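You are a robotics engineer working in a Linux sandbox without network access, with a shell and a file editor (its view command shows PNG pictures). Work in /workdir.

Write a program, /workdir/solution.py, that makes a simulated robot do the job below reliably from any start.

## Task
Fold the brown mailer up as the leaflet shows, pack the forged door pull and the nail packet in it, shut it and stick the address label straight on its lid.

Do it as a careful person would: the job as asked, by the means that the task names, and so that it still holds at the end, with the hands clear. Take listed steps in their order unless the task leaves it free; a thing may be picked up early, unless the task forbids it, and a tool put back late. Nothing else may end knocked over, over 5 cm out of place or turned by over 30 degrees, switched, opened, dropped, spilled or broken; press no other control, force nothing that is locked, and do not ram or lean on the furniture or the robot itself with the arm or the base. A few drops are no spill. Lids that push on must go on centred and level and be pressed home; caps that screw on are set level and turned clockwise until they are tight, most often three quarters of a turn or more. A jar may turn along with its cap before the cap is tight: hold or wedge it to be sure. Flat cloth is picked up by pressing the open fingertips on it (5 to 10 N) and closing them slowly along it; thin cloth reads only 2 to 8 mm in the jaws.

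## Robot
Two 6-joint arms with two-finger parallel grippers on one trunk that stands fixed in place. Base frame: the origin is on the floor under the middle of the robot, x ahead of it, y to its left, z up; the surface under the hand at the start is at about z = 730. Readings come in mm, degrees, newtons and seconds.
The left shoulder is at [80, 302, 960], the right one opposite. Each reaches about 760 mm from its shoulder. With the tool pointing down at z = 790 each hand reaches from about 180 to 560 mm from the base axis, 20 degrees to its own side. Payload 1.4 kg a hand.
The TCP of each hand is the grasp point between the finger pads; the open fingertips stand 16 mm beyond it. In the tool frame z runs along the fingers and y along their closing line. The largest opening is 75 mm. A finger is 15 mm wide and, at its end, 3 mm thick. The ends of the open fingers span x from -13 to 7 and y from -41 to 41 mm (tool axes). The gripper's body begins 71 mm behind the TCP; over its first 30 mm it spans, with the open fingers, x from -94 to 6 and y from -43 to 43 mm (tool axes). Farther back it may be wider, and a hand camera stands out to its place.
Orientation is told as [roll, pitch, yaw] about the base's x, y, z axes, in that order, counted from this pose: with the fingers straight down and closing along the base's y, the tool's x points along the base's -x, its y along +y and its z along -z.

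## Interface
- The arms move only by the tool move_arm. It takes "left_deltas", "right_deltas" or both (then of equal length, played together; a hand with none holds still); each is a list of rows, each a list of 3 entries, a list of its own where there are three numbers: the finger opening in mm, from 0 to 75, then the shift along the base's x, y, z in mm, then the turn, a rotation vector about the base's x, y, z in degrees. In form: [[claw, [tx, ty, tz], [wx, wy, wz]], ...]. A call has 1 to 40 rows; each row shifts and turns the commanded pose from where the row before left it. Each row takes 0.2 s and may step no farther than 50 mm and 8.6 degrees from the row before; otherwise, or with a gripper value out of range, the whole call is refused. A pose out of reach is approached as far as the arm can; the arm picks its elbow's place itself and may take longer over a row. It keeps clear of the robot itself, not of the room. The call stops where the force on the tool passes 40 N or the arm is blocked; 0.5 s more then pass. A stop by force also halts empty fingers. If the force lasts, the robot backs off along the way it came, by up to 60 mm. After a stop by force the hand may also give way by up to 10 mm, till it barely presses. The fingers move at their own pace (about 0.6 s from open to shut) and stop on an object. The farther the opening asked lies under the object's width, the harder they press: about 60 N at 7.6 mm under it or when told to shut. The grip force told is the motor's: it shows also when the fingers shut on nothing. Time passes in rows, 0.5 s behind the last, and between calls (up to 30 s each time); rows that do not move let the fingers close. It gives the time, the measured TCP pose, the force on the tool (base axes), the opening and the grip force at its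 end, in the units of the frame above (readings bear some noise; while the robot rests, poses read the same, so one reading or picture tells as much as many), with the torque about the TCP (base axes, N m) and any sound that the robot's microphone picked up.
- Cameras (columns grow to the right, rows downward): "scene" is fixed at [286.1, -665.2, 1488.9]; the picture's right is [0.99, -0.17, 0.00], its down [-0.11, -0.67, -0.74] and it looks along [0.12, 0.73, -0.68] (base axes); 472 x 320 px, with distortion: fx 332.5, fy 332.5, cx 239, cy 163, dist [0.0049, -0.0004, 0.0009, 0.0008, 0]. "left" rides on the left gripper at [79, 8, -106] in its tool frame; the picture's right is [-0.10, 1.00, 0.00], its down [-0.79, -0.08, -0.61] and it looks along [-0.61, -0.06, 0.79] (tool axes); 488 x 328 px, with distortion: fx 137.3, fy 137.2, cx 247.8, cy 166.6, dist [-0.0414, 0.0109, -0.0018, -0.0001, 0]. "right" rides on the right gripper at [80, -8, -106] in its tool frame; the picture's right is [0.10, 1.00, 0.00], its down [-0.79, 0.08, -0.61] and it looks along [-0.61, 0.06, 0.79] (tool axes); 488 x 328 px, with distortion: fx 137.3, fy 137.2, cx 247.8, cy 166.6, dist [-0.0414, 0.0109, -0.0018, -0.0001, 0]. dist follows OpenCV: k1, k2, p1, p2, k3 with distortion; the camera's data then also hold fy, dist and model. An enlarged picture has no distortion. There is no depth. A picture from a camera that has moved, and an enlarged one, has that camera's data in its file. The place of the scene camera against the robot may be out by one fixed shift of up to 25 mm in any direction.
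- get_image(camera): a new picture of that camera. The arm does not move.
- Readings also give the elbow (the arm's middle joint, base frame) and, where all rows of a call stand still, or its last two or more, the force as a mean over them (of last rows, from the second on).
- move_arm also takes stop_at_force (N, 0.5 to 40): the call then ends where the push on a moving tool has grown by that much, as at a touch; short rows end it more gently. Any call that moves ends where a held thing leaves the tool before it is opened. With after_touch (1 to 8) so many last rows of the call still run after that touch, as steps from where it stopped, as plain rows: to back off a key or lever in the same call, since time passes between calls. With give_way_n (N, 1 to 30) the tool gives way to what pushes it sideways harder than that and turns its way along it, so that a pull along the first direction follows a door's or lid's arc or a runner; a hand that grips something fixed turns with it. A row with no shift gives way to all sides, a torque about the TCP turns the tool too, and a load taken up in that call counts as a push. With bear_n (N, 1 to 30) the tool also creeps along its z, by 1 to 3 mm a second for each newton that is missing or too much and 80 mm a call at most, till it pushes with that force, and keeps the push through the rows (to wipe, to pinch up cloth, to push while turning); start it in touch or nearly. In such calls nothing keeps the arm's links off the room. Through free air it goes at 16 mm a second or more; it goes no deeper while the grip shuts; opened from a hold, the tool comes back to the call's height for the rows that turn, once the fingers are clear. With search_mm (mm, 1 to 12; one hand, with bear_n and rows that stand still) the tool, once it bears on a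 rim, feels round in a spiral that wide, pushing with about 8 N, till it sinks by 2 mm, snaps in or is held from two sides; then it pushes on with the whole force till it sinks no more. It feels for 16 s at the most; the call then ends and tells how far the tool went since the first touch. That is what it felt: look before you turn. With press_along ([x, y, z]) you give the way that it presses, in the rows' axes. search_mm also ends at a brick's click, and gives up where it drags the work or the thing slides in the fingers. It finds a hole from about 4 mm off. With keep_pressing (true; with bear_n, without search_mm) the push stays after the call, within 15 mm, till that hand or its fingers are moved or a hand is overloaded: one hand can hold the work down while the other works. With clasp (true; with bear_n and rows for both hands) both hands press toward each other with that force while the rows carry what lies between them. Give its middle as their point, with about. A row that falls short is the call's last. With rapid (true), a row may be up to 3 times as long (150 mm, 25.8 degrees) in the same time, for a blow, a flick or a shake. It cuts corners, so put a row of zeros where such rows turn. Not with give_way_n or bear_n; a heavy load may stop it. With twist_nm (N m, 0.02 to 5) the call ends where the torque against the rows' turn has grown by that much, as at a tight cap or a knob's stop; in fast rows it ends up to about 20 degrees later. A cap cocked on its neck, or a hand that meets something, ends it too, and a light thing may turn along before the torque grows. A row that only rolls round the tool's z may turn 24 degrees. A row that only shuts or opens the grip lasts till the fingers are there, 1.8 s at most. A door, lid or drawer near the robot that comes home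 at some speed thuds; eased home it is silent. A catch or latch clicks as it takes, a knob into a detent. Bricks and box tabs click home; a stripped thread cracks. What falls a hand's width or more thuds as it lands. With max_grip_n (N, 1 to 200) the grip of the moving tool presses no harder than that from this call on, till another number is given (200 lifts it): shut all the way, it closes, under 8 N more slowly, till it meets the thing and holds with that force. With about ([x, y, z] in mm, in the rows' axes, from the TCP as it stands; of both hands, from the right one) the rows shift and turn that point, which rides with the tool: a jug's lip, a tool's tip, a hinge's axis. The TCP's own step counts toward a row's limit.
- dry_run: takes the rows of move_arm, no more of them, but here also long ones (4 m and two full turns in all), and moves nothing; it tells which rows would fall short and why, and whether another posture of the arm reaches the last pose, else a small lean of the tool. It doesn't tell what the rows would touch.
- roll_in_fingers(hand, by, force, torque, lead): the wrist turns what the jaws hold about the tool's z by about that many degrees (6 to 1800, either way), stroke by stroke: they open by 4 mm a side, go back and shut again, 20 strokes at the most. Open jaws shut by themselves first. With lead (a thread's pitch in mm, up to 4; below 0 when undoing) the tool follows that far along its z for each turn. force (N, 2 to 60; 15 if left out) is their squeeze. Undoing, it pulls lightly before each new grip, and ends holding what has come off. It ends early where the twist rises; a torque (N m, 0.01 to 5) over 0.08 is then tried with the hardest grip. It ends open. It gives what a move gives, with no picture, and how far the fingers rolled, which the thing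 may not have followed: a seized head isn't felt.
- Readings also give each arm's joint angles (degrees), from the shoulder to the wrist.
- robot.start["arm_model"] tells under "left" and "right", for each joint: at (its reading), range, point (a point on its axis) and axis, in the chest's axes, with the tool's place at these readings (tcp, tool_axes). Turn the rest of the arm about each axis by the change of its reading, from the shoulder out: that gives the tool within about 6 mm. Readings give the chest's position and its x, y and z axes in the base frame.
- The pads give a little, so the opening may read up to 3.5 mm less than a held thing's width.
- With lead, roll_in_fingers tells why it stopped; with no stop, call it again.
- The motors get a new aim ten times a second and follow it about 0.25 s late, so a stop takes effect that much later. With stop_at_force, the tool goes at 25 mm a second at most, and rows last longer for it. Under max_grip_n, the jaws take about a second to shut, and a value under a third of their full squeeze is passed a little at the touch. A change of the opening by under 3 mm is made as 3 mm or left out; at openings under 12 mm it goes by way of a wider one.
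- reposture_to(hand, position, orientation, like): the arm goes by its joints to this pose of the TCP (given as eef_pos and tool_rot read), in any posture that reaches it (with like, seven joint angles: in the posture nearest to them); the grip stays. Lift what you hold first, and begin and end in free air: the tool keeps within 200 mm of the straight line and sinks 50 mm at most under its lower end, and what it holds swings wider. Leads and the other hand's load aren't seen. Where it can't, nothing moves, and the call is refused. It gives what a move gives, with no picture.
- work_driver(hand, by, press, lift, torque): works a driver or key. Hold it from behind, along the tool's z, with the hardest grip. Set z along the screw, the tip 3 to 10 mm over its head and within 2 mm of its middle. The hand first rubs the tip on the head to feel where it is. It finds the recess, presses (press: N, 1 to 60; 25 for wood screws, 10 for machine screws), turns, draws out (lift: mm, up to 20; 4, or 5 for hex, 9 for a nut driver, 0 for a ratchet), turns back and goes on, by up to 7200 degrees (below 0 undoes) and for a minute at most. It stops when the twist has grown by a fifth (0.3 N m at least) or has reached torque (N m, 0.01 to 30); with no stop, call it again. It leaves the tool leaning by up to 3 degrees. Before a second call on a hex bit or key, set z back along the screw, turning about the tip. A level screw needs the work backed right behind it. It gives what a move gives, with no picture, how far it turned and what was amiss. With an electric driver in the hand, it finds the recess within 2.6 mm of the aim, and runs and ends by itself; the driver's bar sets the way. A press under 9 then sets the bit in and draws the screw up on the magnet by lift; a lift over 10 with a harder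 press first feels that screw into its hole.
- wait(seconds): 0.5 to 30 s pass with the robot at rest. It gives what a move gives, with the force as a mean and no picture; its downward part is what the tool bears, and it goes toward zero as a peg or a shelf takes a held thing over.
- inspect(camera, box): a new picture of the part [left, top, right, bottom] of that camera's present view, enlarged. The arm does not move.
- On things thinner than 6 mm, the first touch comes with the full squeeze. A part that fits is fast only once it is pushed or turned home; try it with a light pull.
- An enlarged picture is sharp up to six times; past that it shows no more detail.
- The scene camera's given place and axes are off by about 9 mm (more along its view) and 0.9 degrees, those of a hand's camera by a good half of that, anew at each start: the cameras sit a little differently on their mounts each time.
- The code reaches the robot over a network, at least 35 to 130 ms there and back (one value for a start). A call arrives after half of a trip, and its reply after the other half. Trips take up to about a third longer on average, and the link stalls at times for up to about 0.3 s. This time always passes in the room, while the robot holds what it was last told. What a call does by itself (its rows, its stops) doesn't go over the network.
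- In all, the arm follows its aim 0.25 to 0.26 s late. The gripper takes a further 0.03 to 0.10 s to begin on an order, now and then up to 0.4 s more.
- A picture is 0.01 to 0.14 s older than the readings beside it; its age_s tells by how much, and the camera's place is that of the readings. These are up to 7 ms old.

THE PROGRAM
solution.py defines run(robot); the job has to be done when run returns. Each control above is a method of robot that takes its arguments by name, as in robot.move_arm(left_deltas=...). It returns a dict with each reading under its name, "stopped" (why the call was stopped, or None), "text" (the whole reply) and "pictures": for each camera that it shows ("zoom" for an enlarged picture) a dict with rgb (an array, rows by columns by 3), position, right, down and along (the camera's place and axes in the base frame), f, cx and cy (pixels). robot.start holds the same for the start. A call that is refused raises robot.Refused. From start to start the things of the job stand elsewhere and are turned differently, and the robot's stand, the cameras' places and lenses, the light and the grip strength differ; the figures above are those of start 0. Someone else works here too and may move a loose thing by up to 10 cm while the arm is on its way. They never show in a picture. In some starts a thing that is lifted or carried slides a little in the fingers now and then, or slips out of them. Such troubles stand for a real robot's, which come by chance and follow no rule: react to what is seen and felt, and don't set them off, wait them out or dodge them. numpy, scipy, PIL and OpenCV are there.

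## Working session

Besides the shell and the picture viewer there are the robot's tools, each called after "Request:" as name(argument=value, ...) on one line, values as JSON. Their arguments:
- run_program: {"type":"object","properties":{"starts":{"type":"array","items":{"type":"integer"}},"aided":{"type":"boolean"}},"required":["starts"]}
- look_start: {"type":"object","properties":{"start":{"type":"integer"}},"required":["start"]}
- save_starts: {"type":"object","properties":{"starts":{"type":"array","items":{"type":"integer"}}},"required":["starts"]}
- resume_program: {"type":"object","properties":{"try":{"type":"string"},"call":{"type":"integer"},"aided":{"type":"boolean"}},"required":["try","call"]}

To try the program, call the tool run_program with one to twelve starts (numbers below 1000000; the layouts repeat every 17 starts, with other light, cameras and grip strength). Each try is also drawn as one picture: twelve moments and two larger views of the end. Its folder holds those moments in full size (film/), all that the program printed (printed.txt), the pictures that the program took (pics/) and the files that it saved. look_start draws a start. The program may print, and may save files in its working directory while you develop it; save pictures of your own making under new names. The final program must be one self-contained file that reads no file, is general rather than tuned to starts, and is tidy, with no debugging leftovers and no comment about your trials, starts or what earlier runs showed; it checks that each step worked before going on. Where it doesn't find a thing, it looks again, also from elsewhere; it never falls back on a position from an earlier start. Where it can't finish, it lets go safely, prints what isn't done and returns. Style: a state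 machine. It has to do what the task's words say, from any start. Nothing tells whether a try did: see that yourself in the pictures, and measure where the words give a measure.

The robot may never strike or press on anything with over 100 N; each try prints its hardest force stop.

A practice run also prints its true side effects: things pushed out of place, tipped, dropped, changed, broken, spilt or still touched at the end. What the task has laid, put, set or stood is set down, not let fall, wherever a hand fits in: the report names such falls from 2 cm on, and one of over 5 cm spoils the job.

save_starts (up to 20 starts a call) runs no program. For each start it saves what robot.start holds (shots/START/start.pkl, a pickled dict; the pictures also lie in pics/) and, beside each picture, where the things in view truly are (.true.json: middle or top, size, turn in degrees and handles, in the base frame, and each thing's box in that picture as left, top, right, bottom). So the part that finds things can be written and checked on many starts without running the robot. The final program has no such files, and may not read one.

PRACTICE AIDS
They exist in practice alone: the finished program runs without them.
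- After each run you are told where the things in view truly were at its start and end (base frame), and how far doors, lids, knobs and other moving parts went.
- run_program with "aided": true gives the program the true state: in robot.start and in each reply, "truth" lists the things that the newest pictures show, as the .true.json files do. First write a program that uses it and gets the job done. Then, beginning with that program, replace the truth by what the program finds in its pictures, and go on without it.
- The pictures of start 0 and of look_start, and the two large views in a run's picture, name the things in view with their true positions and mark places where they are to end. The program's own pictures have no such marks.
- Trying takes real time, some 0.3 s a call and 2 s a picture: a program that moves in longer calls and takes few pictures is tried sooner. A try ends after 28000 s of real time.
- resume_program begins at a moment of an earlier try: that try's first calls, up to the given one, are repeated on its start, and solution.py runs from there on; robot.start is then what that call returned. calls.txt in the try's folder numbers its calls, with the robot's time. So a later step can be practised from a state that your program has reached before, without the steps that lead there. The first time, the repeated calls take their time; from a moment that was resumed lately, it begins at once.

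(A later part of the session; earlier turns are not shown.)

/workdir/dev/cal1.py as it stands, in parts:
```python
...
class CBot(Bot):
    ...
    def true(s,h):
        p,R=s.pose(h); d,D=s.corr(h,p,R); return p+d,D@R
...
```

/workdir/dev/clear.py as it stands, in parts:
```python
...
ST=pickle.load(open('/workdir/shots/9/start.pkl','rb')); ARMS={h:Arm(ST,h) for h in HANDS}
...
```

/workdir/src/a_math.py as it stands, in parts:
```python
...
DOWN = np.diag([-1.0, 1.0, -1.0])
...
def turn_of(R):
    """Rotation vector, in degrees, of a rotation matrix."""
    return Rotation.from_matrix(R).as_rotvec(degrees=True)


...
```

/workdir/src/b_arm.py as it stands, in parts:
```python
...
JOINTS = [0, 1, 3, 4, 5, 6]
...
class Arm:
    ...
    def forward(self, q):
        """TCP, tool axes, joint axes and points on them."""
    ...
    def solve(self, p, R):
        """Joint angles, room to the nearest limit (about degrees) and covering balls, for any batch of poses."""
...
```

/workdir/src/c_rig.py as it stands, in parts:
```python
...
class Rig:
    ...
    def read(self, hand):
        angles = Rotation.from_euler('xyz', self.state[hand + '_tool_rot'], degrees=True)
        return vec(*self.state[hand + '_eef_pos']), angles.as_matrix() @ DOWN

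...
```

```bash
cd /workdir; cat dev/flat.py dev/t7.py dev/mock2.py dev/clear.py; cat pv
```

```text
HALF=np.array([(10.7,-105),(85.3,-105),(85.3,-103),(110.5,-100.7),(134.7,-87),(134.7,-61),(131,-57.3),(131,-55.3),(139.4,-55.3),(139.4,-51.3),(195,-48),(195,48),(139.4,51.3),(139.4,55.3),(131,55.3),(131,57.3),(134.7,61),(134.7,87),(110.5,100.7),(85.3,103),(85.3,105),(77.5,105),(77.5,107.3),(85,109),(97.5,118),(108,132),(118.7,151),(118.7,187.5),(77.5,201.5),(77.5,209.5),(72.5,209.5),(72.5,233),(71,241),(66.6,247.4),(60,251.8),(52.5,253.3)],float)
NOTCH=np.array([(-7.6,-97.4),(0,-94.3),(7.6,-97.4)])
OUTLINE=np.vstack([HALF,HALF[::-1]*[-1,1],NOTCH])
def samples(poly,step,minlen=6):
    P=[];T=[]
    for a,b in zip(poly,np.roll(poly,-1,0)):
        L=np.linalg.norm(b-a)
        if L<minlen: continue
        n=max(1,int(L/step))
        for k in range(n): P.append(a+(b-a)*(k+.5)/n); T.append((b-a)/L)
    return np.array(P),np.array(T)
OP,OT=samples(OUTLINE,5)
LP=[];LT=[]
for sx in(1,-1):
    for sy in(1,-1):
        for y in(21,25,29,33,36): LP.append((sx*81.6,sy*y)); LT.append((0,1))
        for x in range(97,130,4): LP.append((sx*x,sy*56.3)); LT.append((1,0))
LP=np.array(LP,float);LT=np.array(LT,float)
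def feats(rgb):
    g=cv2.GaussianBlur(rgb.astype(np.float32),(0,0),0.8)+2; l=np.log(g)
    return l[...,0]-l[...,1]+0.3*(l[...,1]-l[...,2]), np.log(g.mean(2))
def samp(img,uv):
    sh=uv.shape[:-1]; uv=uv.reshape(-1,uv.shape[-2],2).astype(np.float32)
    return cv2.remap(img,uv[...,0],uv[...,1],cv2.INTER_LINEAR,borderMode=cv2.BORDER_CONSTANT,borderValue=np.nan).reshape(sh)
def moved(cam,x,about):
    D=rv(x[3:6]); c=dict(cam); c['position']=about+D@(cam['position']-about)+x[:3]
    for k in('right','down','along'): c[k]=D@cam[k]
    return c
def fit_cam(cam,o,yaw,tcp,x0=None,dbg=False):
    C,Lm=feats(cam['rgb']); R=Rz(yaw); W=lambda P,z:np.c_[P,np.full(len(P),z)]@R.T+o
    X=np.vstack([W(OP,1.8),W(LP,2.0)]); T=np.vstack([W(OT,0),W(LT,0)])-o; no=len(OP)
    x=np.zeros(6) if x0 is None else x0.copy()
    for rng in(14,14,10,7,5,4,3,3):
        c=moved(cam,x,tcp); uv=proj(c,X); t=proj(c,X+T)-uv; sc=np.linalg.norm(t,axis=1); t/=sc[:,None]; n=np.c_[-t[:,1],t[:,0]]
        d=X-c['position']; front=(d@c['along'])>0.35*np.linalg.norm(d,axis=1)
        ks=np.arange(-rng-4,rng+4.01,0.5); G=uv[:,None]+ks[None,:,None]*n[:,None]
        A=sum(samp(C,G+a*t[:,None]) for a in(-1.5,0,1.5))/3; B=sum(samp(Lm,G+a*t[:,None]) for a in(-1.5,0,1.5))/3
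        from scipy.ndimage import gaussian_filter1d as g1
        S=np.where(np.arange(len(X))[:,None]<no,-g1(A,3,order=1,axis=1)*7.5,g1(B,2.5,order=2,axis=1)*6)
        dark=B<np.nanmedian(B)-0.9
        S[:no][g1(dark[:no].astype(float),4,axis=1)>0.15]=0
        S=np.nan_to_num(S)[:,8:-8]; kk=ks[8:-8]
        j=np.argmax(np.minimum(S,0.15)*(1-0.4*(kk/rng)**2),1); ii=np.arange(len(X))
        for _ in range(3):
            j=np.clip(j,1,len(kk)-2); j=j+np.where(S[ii,j+1]>S[ii,j],1,np.where(S[ii,j-1]>S[ii,j],-1,0))
        j=np.clip(j,1,len(kk)-2); a,b_,c_=S[ii,j-1],S[ii,j],S[ii,j+1]
        off=kk[j]+0.5*np.clip(0.5*(a-c_)/np.minimum(a-2*b_+c_,-1e-6),-1,1); ok=front&(b_>0.03)&(j>1)&(j<len(kk)-2)
        tg=uv+off[:,None]*n
        for it in range(4):
            f=lambda x:((proj(moved(cam,x,tcp),X[ok])-tg[ok])*n[ok]).sum(1)
            r=f(x); J=np.stack([(f(x+np.eye(6)[k]*.1)-r)/.1 for k in range(6)],1)
            w=1/(1+(r/(max(0.6,rng/5)))**2); Pi=np.diag([1/8**2]*3+[1/4**2]*3)*rng/3
            H=J.T@(J*w[:,None])+Pi; x=x-np.linalg.solve(H,J.T@(w*r)+Pi@x)
    if dbg: return x,w.sum(),H,proj(moved(cam,x,tcp),X)[front],tg[ok]
    return x,w.sum(),H
import sys
for f in('base','kin','flat'): exec(open(f'/workdir/dev/{f}.py').read())
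from scipy.optimize import least_squares
np.set_printoptions(precision=2)
a_=np.array([-73,0,122.]); a_/=np.linalg.norm(a_); UPV=np.cross([0,1,0],a_)
def rect(p,t,R):
    gy,gu=np.meshgrid(np.arange(-60,60,.25),np.arange(18,-26,-.25)); X=np.array([7,0,16])+gy[...,None]*[0,1,0]+gu[...,None]*UPV
    uv=proj(p,t+X@R.T).astype(np.float32); return cv2.remap(p['rgb'],uv[...,0],uv[...,1],cv2.INTER_CUBIC)
def apex(im):
    g=im[...,0].astype(float); out=[]
    for s in(0,1):
        h=g[:,240*s:240*s+240]; m=(h<(np.percentile(h[-30:],15)+np.median(h[:20]))/2).astype(np.uint8); n,lab,st,_=cv2.connectedComponentsWithStats(m); k=1+np.argmax(st[1:,4]); top=st[k,1]
        out.append((-60+.25*(240*s+np.nonzero(lab[top+6:top+10]==k)[1].mean()),18-.25*top))
    return np.array(out)
ims=[]
for run in ('005_start1','005_start9'):
    out,o,yaw=pickle.load(open(f'/workdir/v/cal_{run}.pkl','rb')); st=pickle.load(open(f'/workdir/shots/{run.split("start")[1]}/start.pkl','rb')); L=pickle.load(open(f'/workdir/runs/{run}/log.pkl','rb'))
    for h in('left','right'):
        K=Kin(st,h); D=[d for d in out if d[0]==h]
        im=np.median([rect(l[3],np.array(l[4][h+'_eef_pos']),rpy(l[4][h+'_tool_rot'])) for l in L if l[0]=='pic' and l[2]=='z' and l[1]==h],0).astype(np.uint8); ims.append(im); ap=apex(im); print(run,h,'apex',ap.ravel())
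        pre=[]
        for _,q,x,n,H,tcp,R,cam in D:
            p,_,A,P=K.fk(q,True); J=np.vstack([np.cross(A,tcp-P).T*np.pi/180,A.T])
            ms=[(1,1.3,(P[1]+P[2])/2),(2,1.0,(P[2]+P[3])/2),(3,.45,P[4]),(4,.4,P[5]),(5,.6,tcp+R@[-43,0,-90])]
            tau=np.array([sum(A[j]@np.cross((c-P[j])/1000,[0,0,-9.81*m]) for k,m,c in ms if k>=j) for j in range(6)])
            cp=cam['position']; Jc=np.vstack([np.c_[R,np.cross(R.T,tcp-cp).T*np.pi/180],np.c_[np.zeros((3,3)),R]]); c0=R.T@(cp-tcp)
            Jb=np.array([[1,0,0,0,0,0],[0,1,0,0,0,0],np.r_[np.cross([0,0,1],tcp-o)*np.pi/180,0,0,1]]).T
            pre.append((J,tau,Jc,Jb,x,np.linalg.cholesky(np.linalg.inv(np.linalg.inv(H)+np.diag([.3**2]*3+[.1**2]*3))).T))
        def tips(m):
            X=np.array([7,0,16])+ap[:,:1]*[0,1,0]+ap[:,1:]*UPV; d=(X-c0)@rv(m[3:]).T; c=c0+m[:3]
            Y=c+d*(((np.array([7,0,16])-c)@a_)/(d@a_))[:,None]-[7,0,16]; return np.c_[Y[:,1],Y@UPV]
        def res(v,raw=False):
            R_=[]
            for J,tau,Jc,Jb,x,Lw in pre:
                e=J@(v[:6]+v[15:21]*tau+v[21:27]*np.tanh(tau/.03))+Jc@v[6:12]+Jb@v[12:15]-x; e[2]+=v[27]; R_.append(e if raw else Lw@e)
            if raw: return np.array(R_)
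            return np.r_[np.concatenate(R_),v/np.array([3]*6+[5]*3+[.6]*3+[6,6,.6]+[.3]*6+[.4]*6+[5]),(tips(v[6:12])-[[-39.2,-1.3],[39.2,-1.3]]).ravel()*3]
        s=least_squares(res,np.zeros(28),loss='soft_l1',f_scale=2); v=s.x; E=res(v,True)
        print('  ',int(s.cost),'rms',E.std(0),'off',v[:6],'cam',v[6:12],'b',v[12:15],v[27].round(1),'sag',v[15:21],'play',v[21:27])
        if run[-1]=='9' and h=='left':
            for k in np.argsort([p[1][4] for p in pre]): print(pre[k][1][3:],D[k][1].round(),D[k][3].round(),np.linalg.solve(pre[k][0],-E[k]))
"""kinematic dry check of solution.py: python3 dev/mock2.py [x y yaw]  (box truth stays fixed)"""
import sys,pickle,json,os,numpy as np,runpy,io,contextlib,traceback
G=runpy.run_path('/workdir/solution.py'); G=G['run'].__globals__
class Refused(Exception): pass
class Mock:
    Refused=Refused
    def __init__(s,n=9):
        s.start=pickle.load(open(f'/workdir/shots/{n}/start.pkl','rb')); T={}
        for c in['scene','left','right']:
            for t in json.load(open(f'/workdir/shots/{n}/pics/000_{c}.true.json'))['things']: T[t['name']]=t
        s.A={h:G['Arm'](s.start,h) for h in G['HANDS']}; s.pics=s.start['pictures']; s.n=0
        if G['RESUME']:
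            ck=pickle.load(open(f"/workdir/runs/{G['RESUME'][0]}/ck_{G['RESUME'][1]}.pkl",'rb')); T=ck['truth']; rig=ck['job'][2]['rig'][2]; s.start.update(rig['state']); s.P=dict(rig['command']); s.n=ck['n']
        else: s.P={h:(np.array(s.start[h+'_eef_pos']),G['Rotation'].from_euler('xyz',s.start[h+'_tool_rot'],degrees=True).as_matrix()@G['DOWN']) for h in s.A}
        if len(sys.argv)>3: T['brown mailer'].update(centre=[float(sys.argv[1]),float(sys.argv[2]),731],yaw=float(sys.argv[3]))
        for t in T.values():
            if 'front wall' in t['name']: t['now']=max(t['now'],20)
        s.start['truth']=list(T.values()); s.r={k:v for k,v in s.start.items() if k!='arm_model'}; s.r['pictures']={}
    def move_arm(s,**k):
        s.r=dict(s.r); s.n+=1; H=[h for h in s.A if k.get(h+'_deltas')]; n=len(k[H[0]+'_deltas']); assert 1<=n<=40; bad={}
        for i in range(n):
            for h in H:
                c,d,w=k[h+'_deltas'][i]; assert 0<=c<=75 and np.linalg.norm(d)<=50.001 and np.linalg.norm(w)<=8.6,(c,d,w)
                s.P[h]=(s.P[h][0]+d,G['turn'](w)@s.P[h][1]); s.r[h+'_gripper_width']=max(c,2)
            S={h:s.A[h].solve(*s.P[h]) for h in s.A}; R=G['RADII']
            v={'gap':(G['norm'](S['left'][2][:,None]-S['right'][2])-R[:,None]-R).min()+8}
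            for h in H: v['room '+h]=S[h][1]-3; v['body '+h]=(S[h][2][:,0]-R+1000*(S[h][2][:,2]>980)).min()-160; v['table '+h]=(S[h][2][3:,2]-R[3:]).min()-730
            for a,b in v.items():
                if b<0 and b<bad.get(a,(0,))[0]: bad[a]=(round(b),S[a.split()[-1]][0].round() if 'room' in a else '')
        if bad: print('MOCK',s.n,[f.lineno-L0 for f in traceback.extract_stack() if f.filename.endswith('solution.py') and f.lineno>L0 and f.name not in('run','call','step')],bad,file=sys.stderr)
        for h in H:
            p,R=s.P[h]; s.r[h+'_eef_pos']=p.tolist(); s.r[h+'_tool_rot']=G['Rotation'].from_matrix(R@G['DOWN']).as_euler('xyz',degrees=True).tolist(); s.r[h+'_wrist_force']=[0,0,14]
        s.r['t']+=.6+.2*n; return s.r
    def setbox(s,P):
        for t in s.start['truth']:
            if t['name']=='brown mailer': t.update(centre=[*P.xy,731],yaw=P.yaw)
    def wait(s,seconds): s.n+=1; return s.r
    def get_image(s,camera): s.n+=1; return {'pictures':{camera:s.pics[camera]},'truth':s.start['truth']}
    def inspect(s,camera,box): s.n+=1; return {'pictures':{'zoom':s.pics[camera]},'truth':s.start['truth']}
L0=sum(len(open(f'/workdir/src/{f}.py').readlines()) for f in('a_math','b_arm','c_rig','d_mailer'))
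m=Mock(); os.chdir('/tmp')
for nm in('carry','drag'):
    def wrapm(f):
        def g(s,*a,**k):
            r=f(s,*a,**k); P=[x for x in a if isinstance(x,G['Place'])][0]; m.setbox(P); return r
        return g
    if hasattr(G['Job'],nm): setattr(G['Job'],nm,wrapm(getattr(G['Job'],nm)))
buf=io.StringIO()
with contextlib.redirect_stdout(buf): G['run'](m)
t=buf.getvalue(); print(t[t.find('File'):] if 'File' in t else '', [l for l in t.split('\n') if 'TROUBLE' in l or l.startswith('(')]); print('mock',m.n,'calls',round(m.r['t']),'s')
"""offline clearance: gripper point cloud against the hinged panels"""
import pickle, numpy as np
for f in ('a_math','b_arm','c_rig','d_mailer'): exec(open(f'/workdir/src/{f}.py').read())
from scipy.spatial import cKDTree
np.set_printoptions(precision=0, suppress=True, linewidth=200)
ST=pickle.load(open('/workdir/shots/9/start.pkl','rb')); ARMS={h:Arm(ST,h) for h in HANDS}
def fill(poly,step=2.5):
    poly=np.array(poly,np.float32); lo,hi=poly.min(0),poly.max(0)
    G=[(x,y) for x in np.arange(lo[0],hi[0],step) for y in np.arange(lo[1],hi[1],step) if cv2.pointPolygonTest(poly,(float(x),float(y)),False)>0]
    for a,b in zip(poly,np.roll(poly,-1,0)): G+=list(np.linspace(a,b,int(norm(b-a)/step)+2))
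    return np.array(G,float)
FLAT={n:np.c_[fill(p),np.zeros(len(fill(p)))] for n,p in PANELS.items()}
PLATE=fill([(7,16),(-5,16),(-20,-2),(-40,-25),(-55,-39),(-75,-50),(-93,-54),(-93,-74),(7,-74)],6)
def boxpts(a,b,step=8):
    G=np.array(np.meshgrid(*[np.linspace(l,h,int((h-l)/step)+2) for l,h in zip(a,b)])).reshape(3,-1).T
    return G[((G==a)|(G==b)).any(1)]
BODY=np.vstack([boxpts((-94,-43,-95),(6,43,-75)),boxpts((70,-15,-137),(100,15,-107)),boxpts((0,-5,-130),(70,5,-120)),[(-43+30*cos(a),30*sin(a),z) for a in range(0,360,15) for z in range(-160,-94,8)]])
def cloud(g):
    t=np.interp(-PLATE[:,1],[-16,0,10,22,38,55],[2,5,7,11,17,25])
    F=np.vstack([np.c_[PLATE[:,0],s*(g.claw/2+k*t),PLATE[:,1]] for s in(1,-1) for k in(0,1)])
    L=np.vstack([F,BODY]); return (L-g.tip)@g.R.T+g.p, L
class Scene:
    def __init__(s,angles): s.T={n:cKDTree(folded(n,p,angles)) for n,p in FLAT.items()}
    def gaps(s,g,P,free=(),tipfree=12):
        """gap to each panel; for panels in free, points within tipfree of the tip level are ignored"""
        W,L=cloud(g); X=P.local(W); out={}
        for n,T in s.T.items():
            m=L[:,2]<16-tipfree if n in free else np.ones(len(L),bool)
            out[n]=T.query(X[m],distance_upper_bound=40)[0].min()-1.3
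        return out,X
def kin(h,g):
    q,room,B=ARMS[h].solve(g.p-g.R@g.tip,g.R); low=B[:,2]<980
    return room,(B[low,0]-RADII[low]).min()-170,B
def armgap(a,b): return (norm(a[:,None]-b)-RADII[:,None]-RADII).min()
#!/usr/bin/env python3
# ./pv RUN cols scale call call ... : montage of logged pictures -> v/m.png (no calls: list)
import sys,pickle
from PIL import Image, ImageDraw
L=pickle.load(open(f'/workdir/runs/{sys.argv[1]}/log.pkl','rb'))
if len(sys.argv)<3: print([(l['n'],l['tag'],l['cam']) for l in L]); sys.exit()
cols,sc=int(sys.argv[2]),float(sys.argv[3]); ns=[int(a) for a in sys.argv[4:]]; S=[l for l in L if l['n'] in ns or not ns]
w,h=int(488*sc),int(328*sc); W=Image.new('RGB',(w*min(cols,len(S)),h*((len(S)+cols-1)//cols)))
for k,l in enumerate(S):
    i=Image.fromarray(l['pic']['rgb']); f=min(w/i.width,h/i.height); i=i.resize((int(i.width*f),int(i.height*f)),Image.LANCZOS); ImageDraw.Draw(i).text((3,3),f"{l['n']} {l['tag']}",fill=(255,255,0)); W.paste(i,((k%cols)*w,(k//cols)*h))
W.save('/workdir/v/m.png')
```

View /workdir/v/a.png

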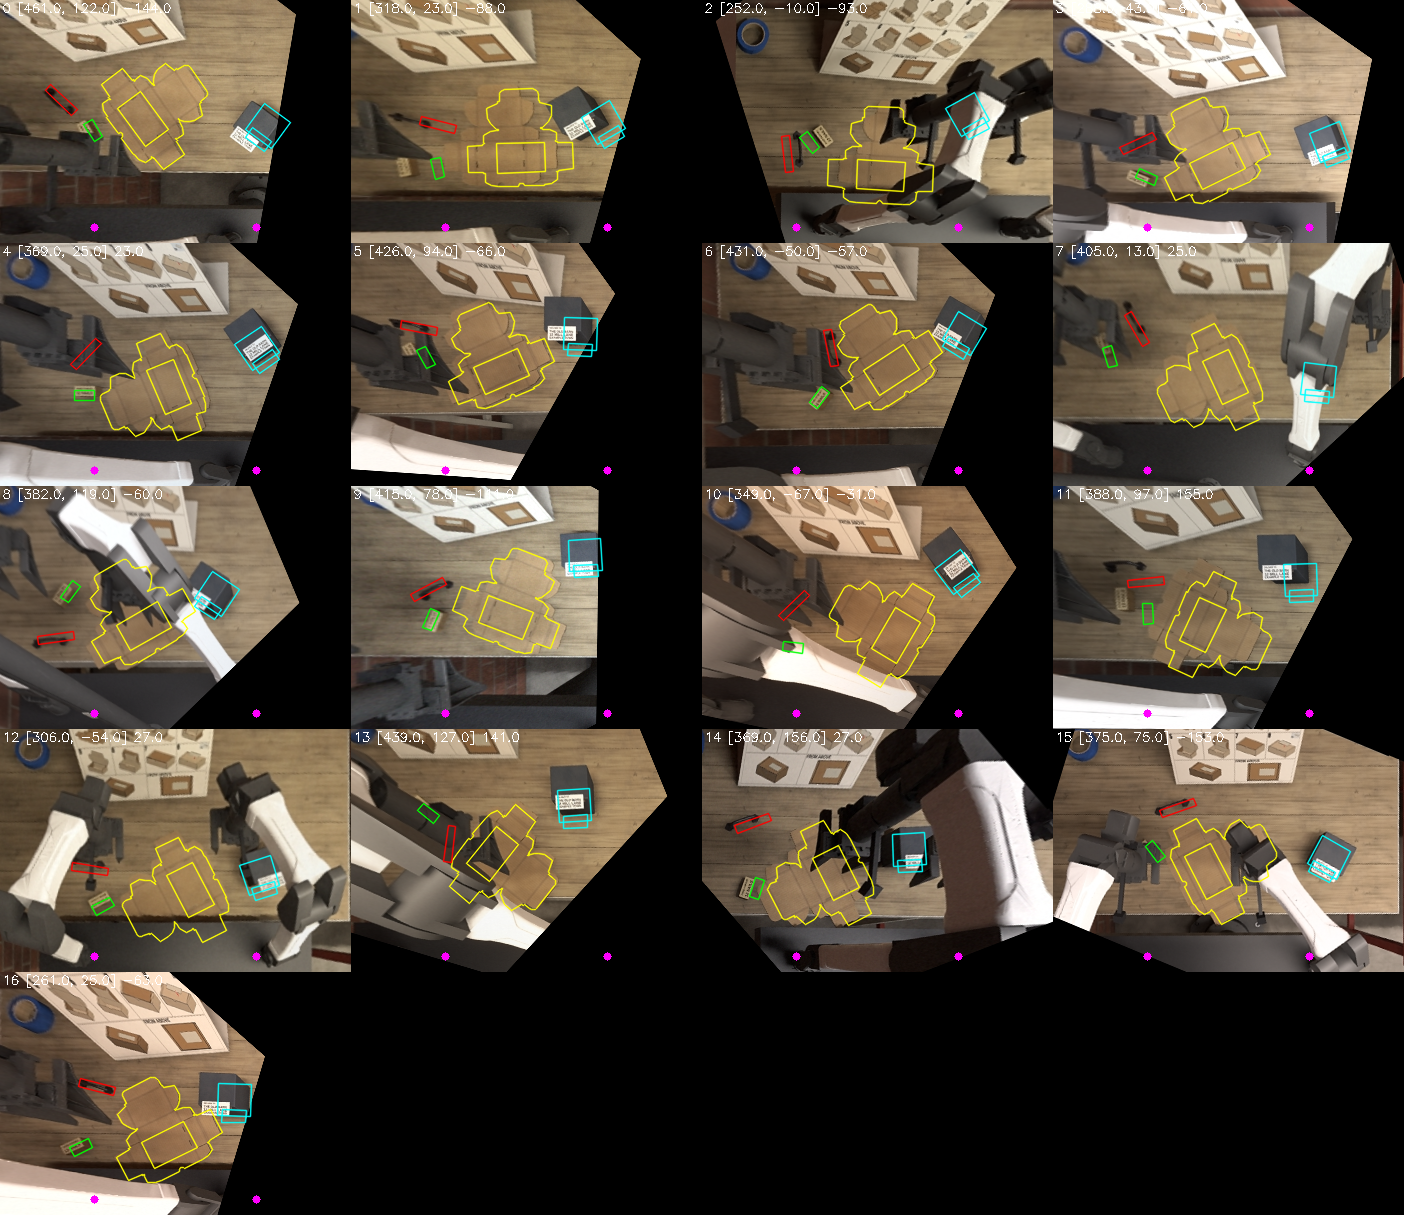

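```bash
cd /workdir; cat > /tmp/q.py <<'E'
exec(open('/workdir/dev/clear.py').read())
np.set_printoptions(precision=2)
L=pickle.load(open('/workdir/runs/071_start9/log.pkl','rb'))
for l in L[:4]: print(l['cam'],{k:(np.round(v,3).tolist() if k!='rgb' else v.shape) for k,v in l['pic'].items() if not isinstance(v,str)})
print({k:(np.round(v,3).tolist() if k!='rgb' else v.shape) for k,v in ST['pictures']['scene'].items() if not isinstance(v,str)})
print({k:(np.round(v,3).tolist() if k!='rgb' else v.shape) for k,v in ST['pictures']['right'].items() if not isinstance(v,str)})
print(list(ST.keys()))
a=ARMS['right']; print(a.wrist,a.lengths,a.range.T,a.points)
for l in L[:8:2]:
    s=l['state']; q=np.array(s['right_joint angles'])[JOINTS]; p,R,_,_=a.forward(q); Rr=Rotation.from_euler('xyz',s['right_tool_rot'],degrees=True).as_matrix()@DOWN
    q2=a.solve(np.array(s['right_eef_pos']),Rr)[0]; p2,R2,_,_=a.forward(q2)
    print(p-s['right_eef_pos'],turn_of(R@Rr.T),q2-q,p2-s['right_eef_pos'],turn_of(R2@Rr.T))
import json
for n in range(17):
    s=pickle.load(open(f'/workdir/shots/{n}/start.pkl','rb')); p=s['pictures']['scene']; print(n,np.round(p['position']),round(p['f']),p['rgb'].shape[:2],np.round(s['left_eef_pos']),np.round(s['right_eef_pos']))
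for t in json.load(open('/workdir/shots/9/pics/000_scene.true.json'))['things']:
    if 'mailer' not in t['name'] or 'leaflet' in t['name']: print({k:v for k,v in t.items() if k not in('box',)})
E
python3 /tmp/q.py
```

```text
scene {'position': [457.0, -592.2, 1343.4], 'right': [1.0, -0.011, 0.0], 'down': [-0.006, -0.607, -0.794], 'along': [0.008, 0.794, -0.607], 'f': 994.4, 'cx': 332.4, 'cy': 91.9, 'age_s': 0.047, 'rgb': (319, 472, 3)}
scene {'position': [457.0, -592.2, 1343.4], 'right': [1.0, -0.011, 0.0], 'down': [-0.006, -0.607, -0.794], 'along': [0.008, 0.794, -0.607], 'f': 1666.2, 'cx': 399.7, 'cy': 48.7, 'age_s': 0.056, 'rgb': (319, 472, 3)}
right {'position': [230.8, -28.1, 869.8], 'right': [0.073, 0.453, 0.889], 'down': [0.305, -0.858, 0.412], 'along': [0.95, 0.24, -0.201], 'f': 325.2, 'cx': 248.4, 'cy': 235.8, 'age_s': 0.042, 'rgb': (327, 488, 3)}
scene {'position': [457.0, -592.2, 1343.4], 'right': [1.0, -0.011, 0.0], 'down': [-0.006, -0.607, -0.794], 'along': [0.008, 0.794, -0.607], 'f': 1666.2, 'cx': 399.7, 'cy': 48.7, 'age_s': 0.065, 'rgb': (319, 472, 3)}
{'position': [457.0, -592.2, 1343.4], 'right': [1.0, -0.011, 0.0], 'down': [-0.006, -0.607, -0.794], 'along': [0.008, 0.794, -0.607], 'f': 345.9, 'cx': 239.0, 'cy': 163.0, 'fy': 345.9, 'dist': [0.005, -0.0, 0.001, 0.001, 0.0], 'age_s': 0.079, 'rgb': (320, 472, 3)}
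{'position': [188.5, -65.7, 1081.4], 'right': [-0.106, 0.994, -0.0], 'down': [0.781, 0.083, 0.619], 'along': [0.615, 0.065, -0.786], 'f': 137.3, 'cx': 247.8, 'cy': 166.6, 'fy': 137.2, 'dist': [-0.041, 0.011, -0.002, -0.0, 0.0], 'age_s': 0.039, 'rgb': (328, 488, 3)}
['stopped', 'text', 't', 'left_eef_pos', 'left_tool_rot', 'left_wrist_force', 'left_moment', 'left_gripper_width', 'left_grip_force', 'left_joint angles', 'left_elbow', 'right_eef_pos', 'right_tool_rot', 'right_wrist_force', 'right_moment', 'right_gripper_width', 'right_grip_force', 'right_joint angles', 'right_elbow', 'chest position', 'chest axes', 'pictures', 'arm_model']
[ -43.98    0.06 -166.23] (np.float64(20.014246528190856), np.float64(264.05215571663115), np.float64(252.22823033189923), np.float64(73.98233591007902)) [[-148.  -88.    2.  -88.    2. -118.]
 [ 173.  118.  175.   88.  178.  118.]] [[  60.22 -300.08  919.1 ]
 [  74.61 -286.17  960.  ]
 [ 129.69 -232.95 1212.7 ]
 [ 311.12  -57.78 1216.8 ]
 [ 339.91  -29.96 1143.1 ]
 [ 311.82  -57.38 1107.6 ]]
[0.   0.44 0.14] [0.06 0.01 0.05] [-0.05 -0.01  0.01  0.01  0.05 -0.05] [-0.    0.    0.01] [ 0.  0. -0.]
[-0.13  0.1  -0.11] [ 0.04 -0.    0.08] [ 0.01 -0.07  0.01  0.08  0.1   0.01] [ 0.   -0.    0.01] [ 0. -0. -0.]
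[0.22 0.04 0.44] [ 0.02 -0.02  0.04] [ 0.03  0.07  0.05 -0.11  0.07  0.02] [ 0.   -0.    0.01] [ 0. -0. -0.]
[0.22 0.01 0.15] [ 0.08 -0.06  0.02] [ 0.04 -0.07  0.02  0.14  0.07 -0.01] [ 0.   -0.    0.01] [ 0. -0. -0.]
0 [ 286. -665. 1489.] 332 (320, 472) [360. 338. 945.] [272. -41. 945.]
1 [ 192. -696. 1327.] 383 (320, 472) [353. 270. 979.] [273. -39. 946.]
2 [ 100.  714. 1852.] 396 (320, 472) [302. 144. 982.] [322. -89. 946.]
3 [ 177. -712. 1483.] 376 (320, 472) [ 307.  251. 1010.] [273. -35. 946.]
4 [ 195. -689. 1369.] 430 (320, 472) [230. 493. 995.] [ 319. -100.  977.]
5 [ 141. -552. 1330.] 429 (320, 472) [206. 516. 988.] [274.  -8. 946.]
6 [ 178. -667. 1433.] 430 (320, 472) [355. 178. 946.] [ 293. -160. 1023.]
7 [ -36. -397. 1615.] 308 (320, 472) [331. 217. 946.] [ 363. -469.  944.]
8 [-266. -390. 1727.] 430 (320, 472) [ 300.  260. 1017.] [273.  19. 946.]
9 [ 457. -592. 1343.] 346 (320, 472) [351. 303. 946.] [269. -58. 976.]
10 [  22. -618. 1430.] 430 (320, 472) [316. 113. 946.] [263. -75. 983.]
11 [ 154. -640. 1335.] 390 (320, 472) [314. 241. 993.] [272. -24. 991.]
12 [ 168.   22. 1757.] 254 (320, 472) [340. 206. 945.] [ 366. -150.  946.]
13 [  95. -464. 1433.] 371 (320, 472) [385. 351. 946.] [273. -26. 946.]
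14 [  98.  662. 1526.] 368 (320, 472) [ 288.  318. 1015.] [273.  14. 946.]
15 [ 290.  -18. 1749.] 324 (320, 472) [330. 220. 974.] [324. -86. 946.]
16 [ 122. -634. 1293.] 427 (320, 472) [322. 232. 995.] [271. -28. 946.]
{'name': 'forged door pull', 'centre': [519.0, 365.0, 744.0], 'size': [134.0, 29.0, 30.0], 'yaw': 118.0, 'tilt': 0, 'foot_top_z': [729.0, 759.0]}
{'name': 'nail packet', 'centre': [407.0, 354.0, 739.0], 'size': [75.0, 36.0, 18.0], 'yaw': 157.0, 'tilt': 0, 'foot_top_z': [730.0, 748.0]}
{'name': 'address label', 'centre': [586.0, -218.0, 805.0], 'size': [89.0, 45.0, 0.0], 'yaw': -87.0, 'tilt': 0, 'foot_top_z': [805.0, 806.0]}
```

```bash
cd /workdir; ./pv 062_start9 | cut -c1-900; python3 - <<'E'
import pickle
from PIL import Image
L=pickle.load(open('/workdir/runs/005_start1/log.pkl','rb'))
P=[l for l in L if l[0]=='pic']
print([(l[1],l[2]) for l in P][:12])
W=Image.new('RGB',(488*3,328*2))
S=[l for l in P if l[2]!='z'][:4]
for k,l in enumerate(S): W.paste(Image.fromarray(l[3]['rgb']),((k%3)*488,(k//3)*328))
L=pickle.load(open('/workdir/runs/062_start9/log.pkl','rb'))
W.paste(Image.fromarray(L[0]['pic']['rgb']),(488,328))
L=pickle.load(open('/workdir/runs/061_start9/log.pkl','rb'))
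W.paste(Image.fromarray(L[len(L)//2]['pic']['rgb']),(976,328))
W.save('/workdir/v/m.png')
E
```

```text
[(350, 'pack', 'scene'), (351, 'look', 'scene'), (353, 'look', 'left'), (355, 'look', 'left'), (360, 'look', 'left'), (362, 'over', 'scene'), (365, 'down', 'scene'), (368, 'out', 'scene'), (369, 'out', 'scene'), (370, 'look', 'scene'), (372, 'look', 'left'), (374, 'look', 'left'), (379, 'look', 'left'), (381, 'over', 'scene'), (384, 'down', 'scene'), (387, 'out', 'scene')]
[('left', 'full'), ('left', 'z'), ('left', 'full'), ('left', 'z'), ('left', 'full'), ('left', 'z'), ('left', 'full'), ('left', 'z'), ('left', 'full'), ('left', 'z'), ('left', 'full'), ('left', 'z')]
```

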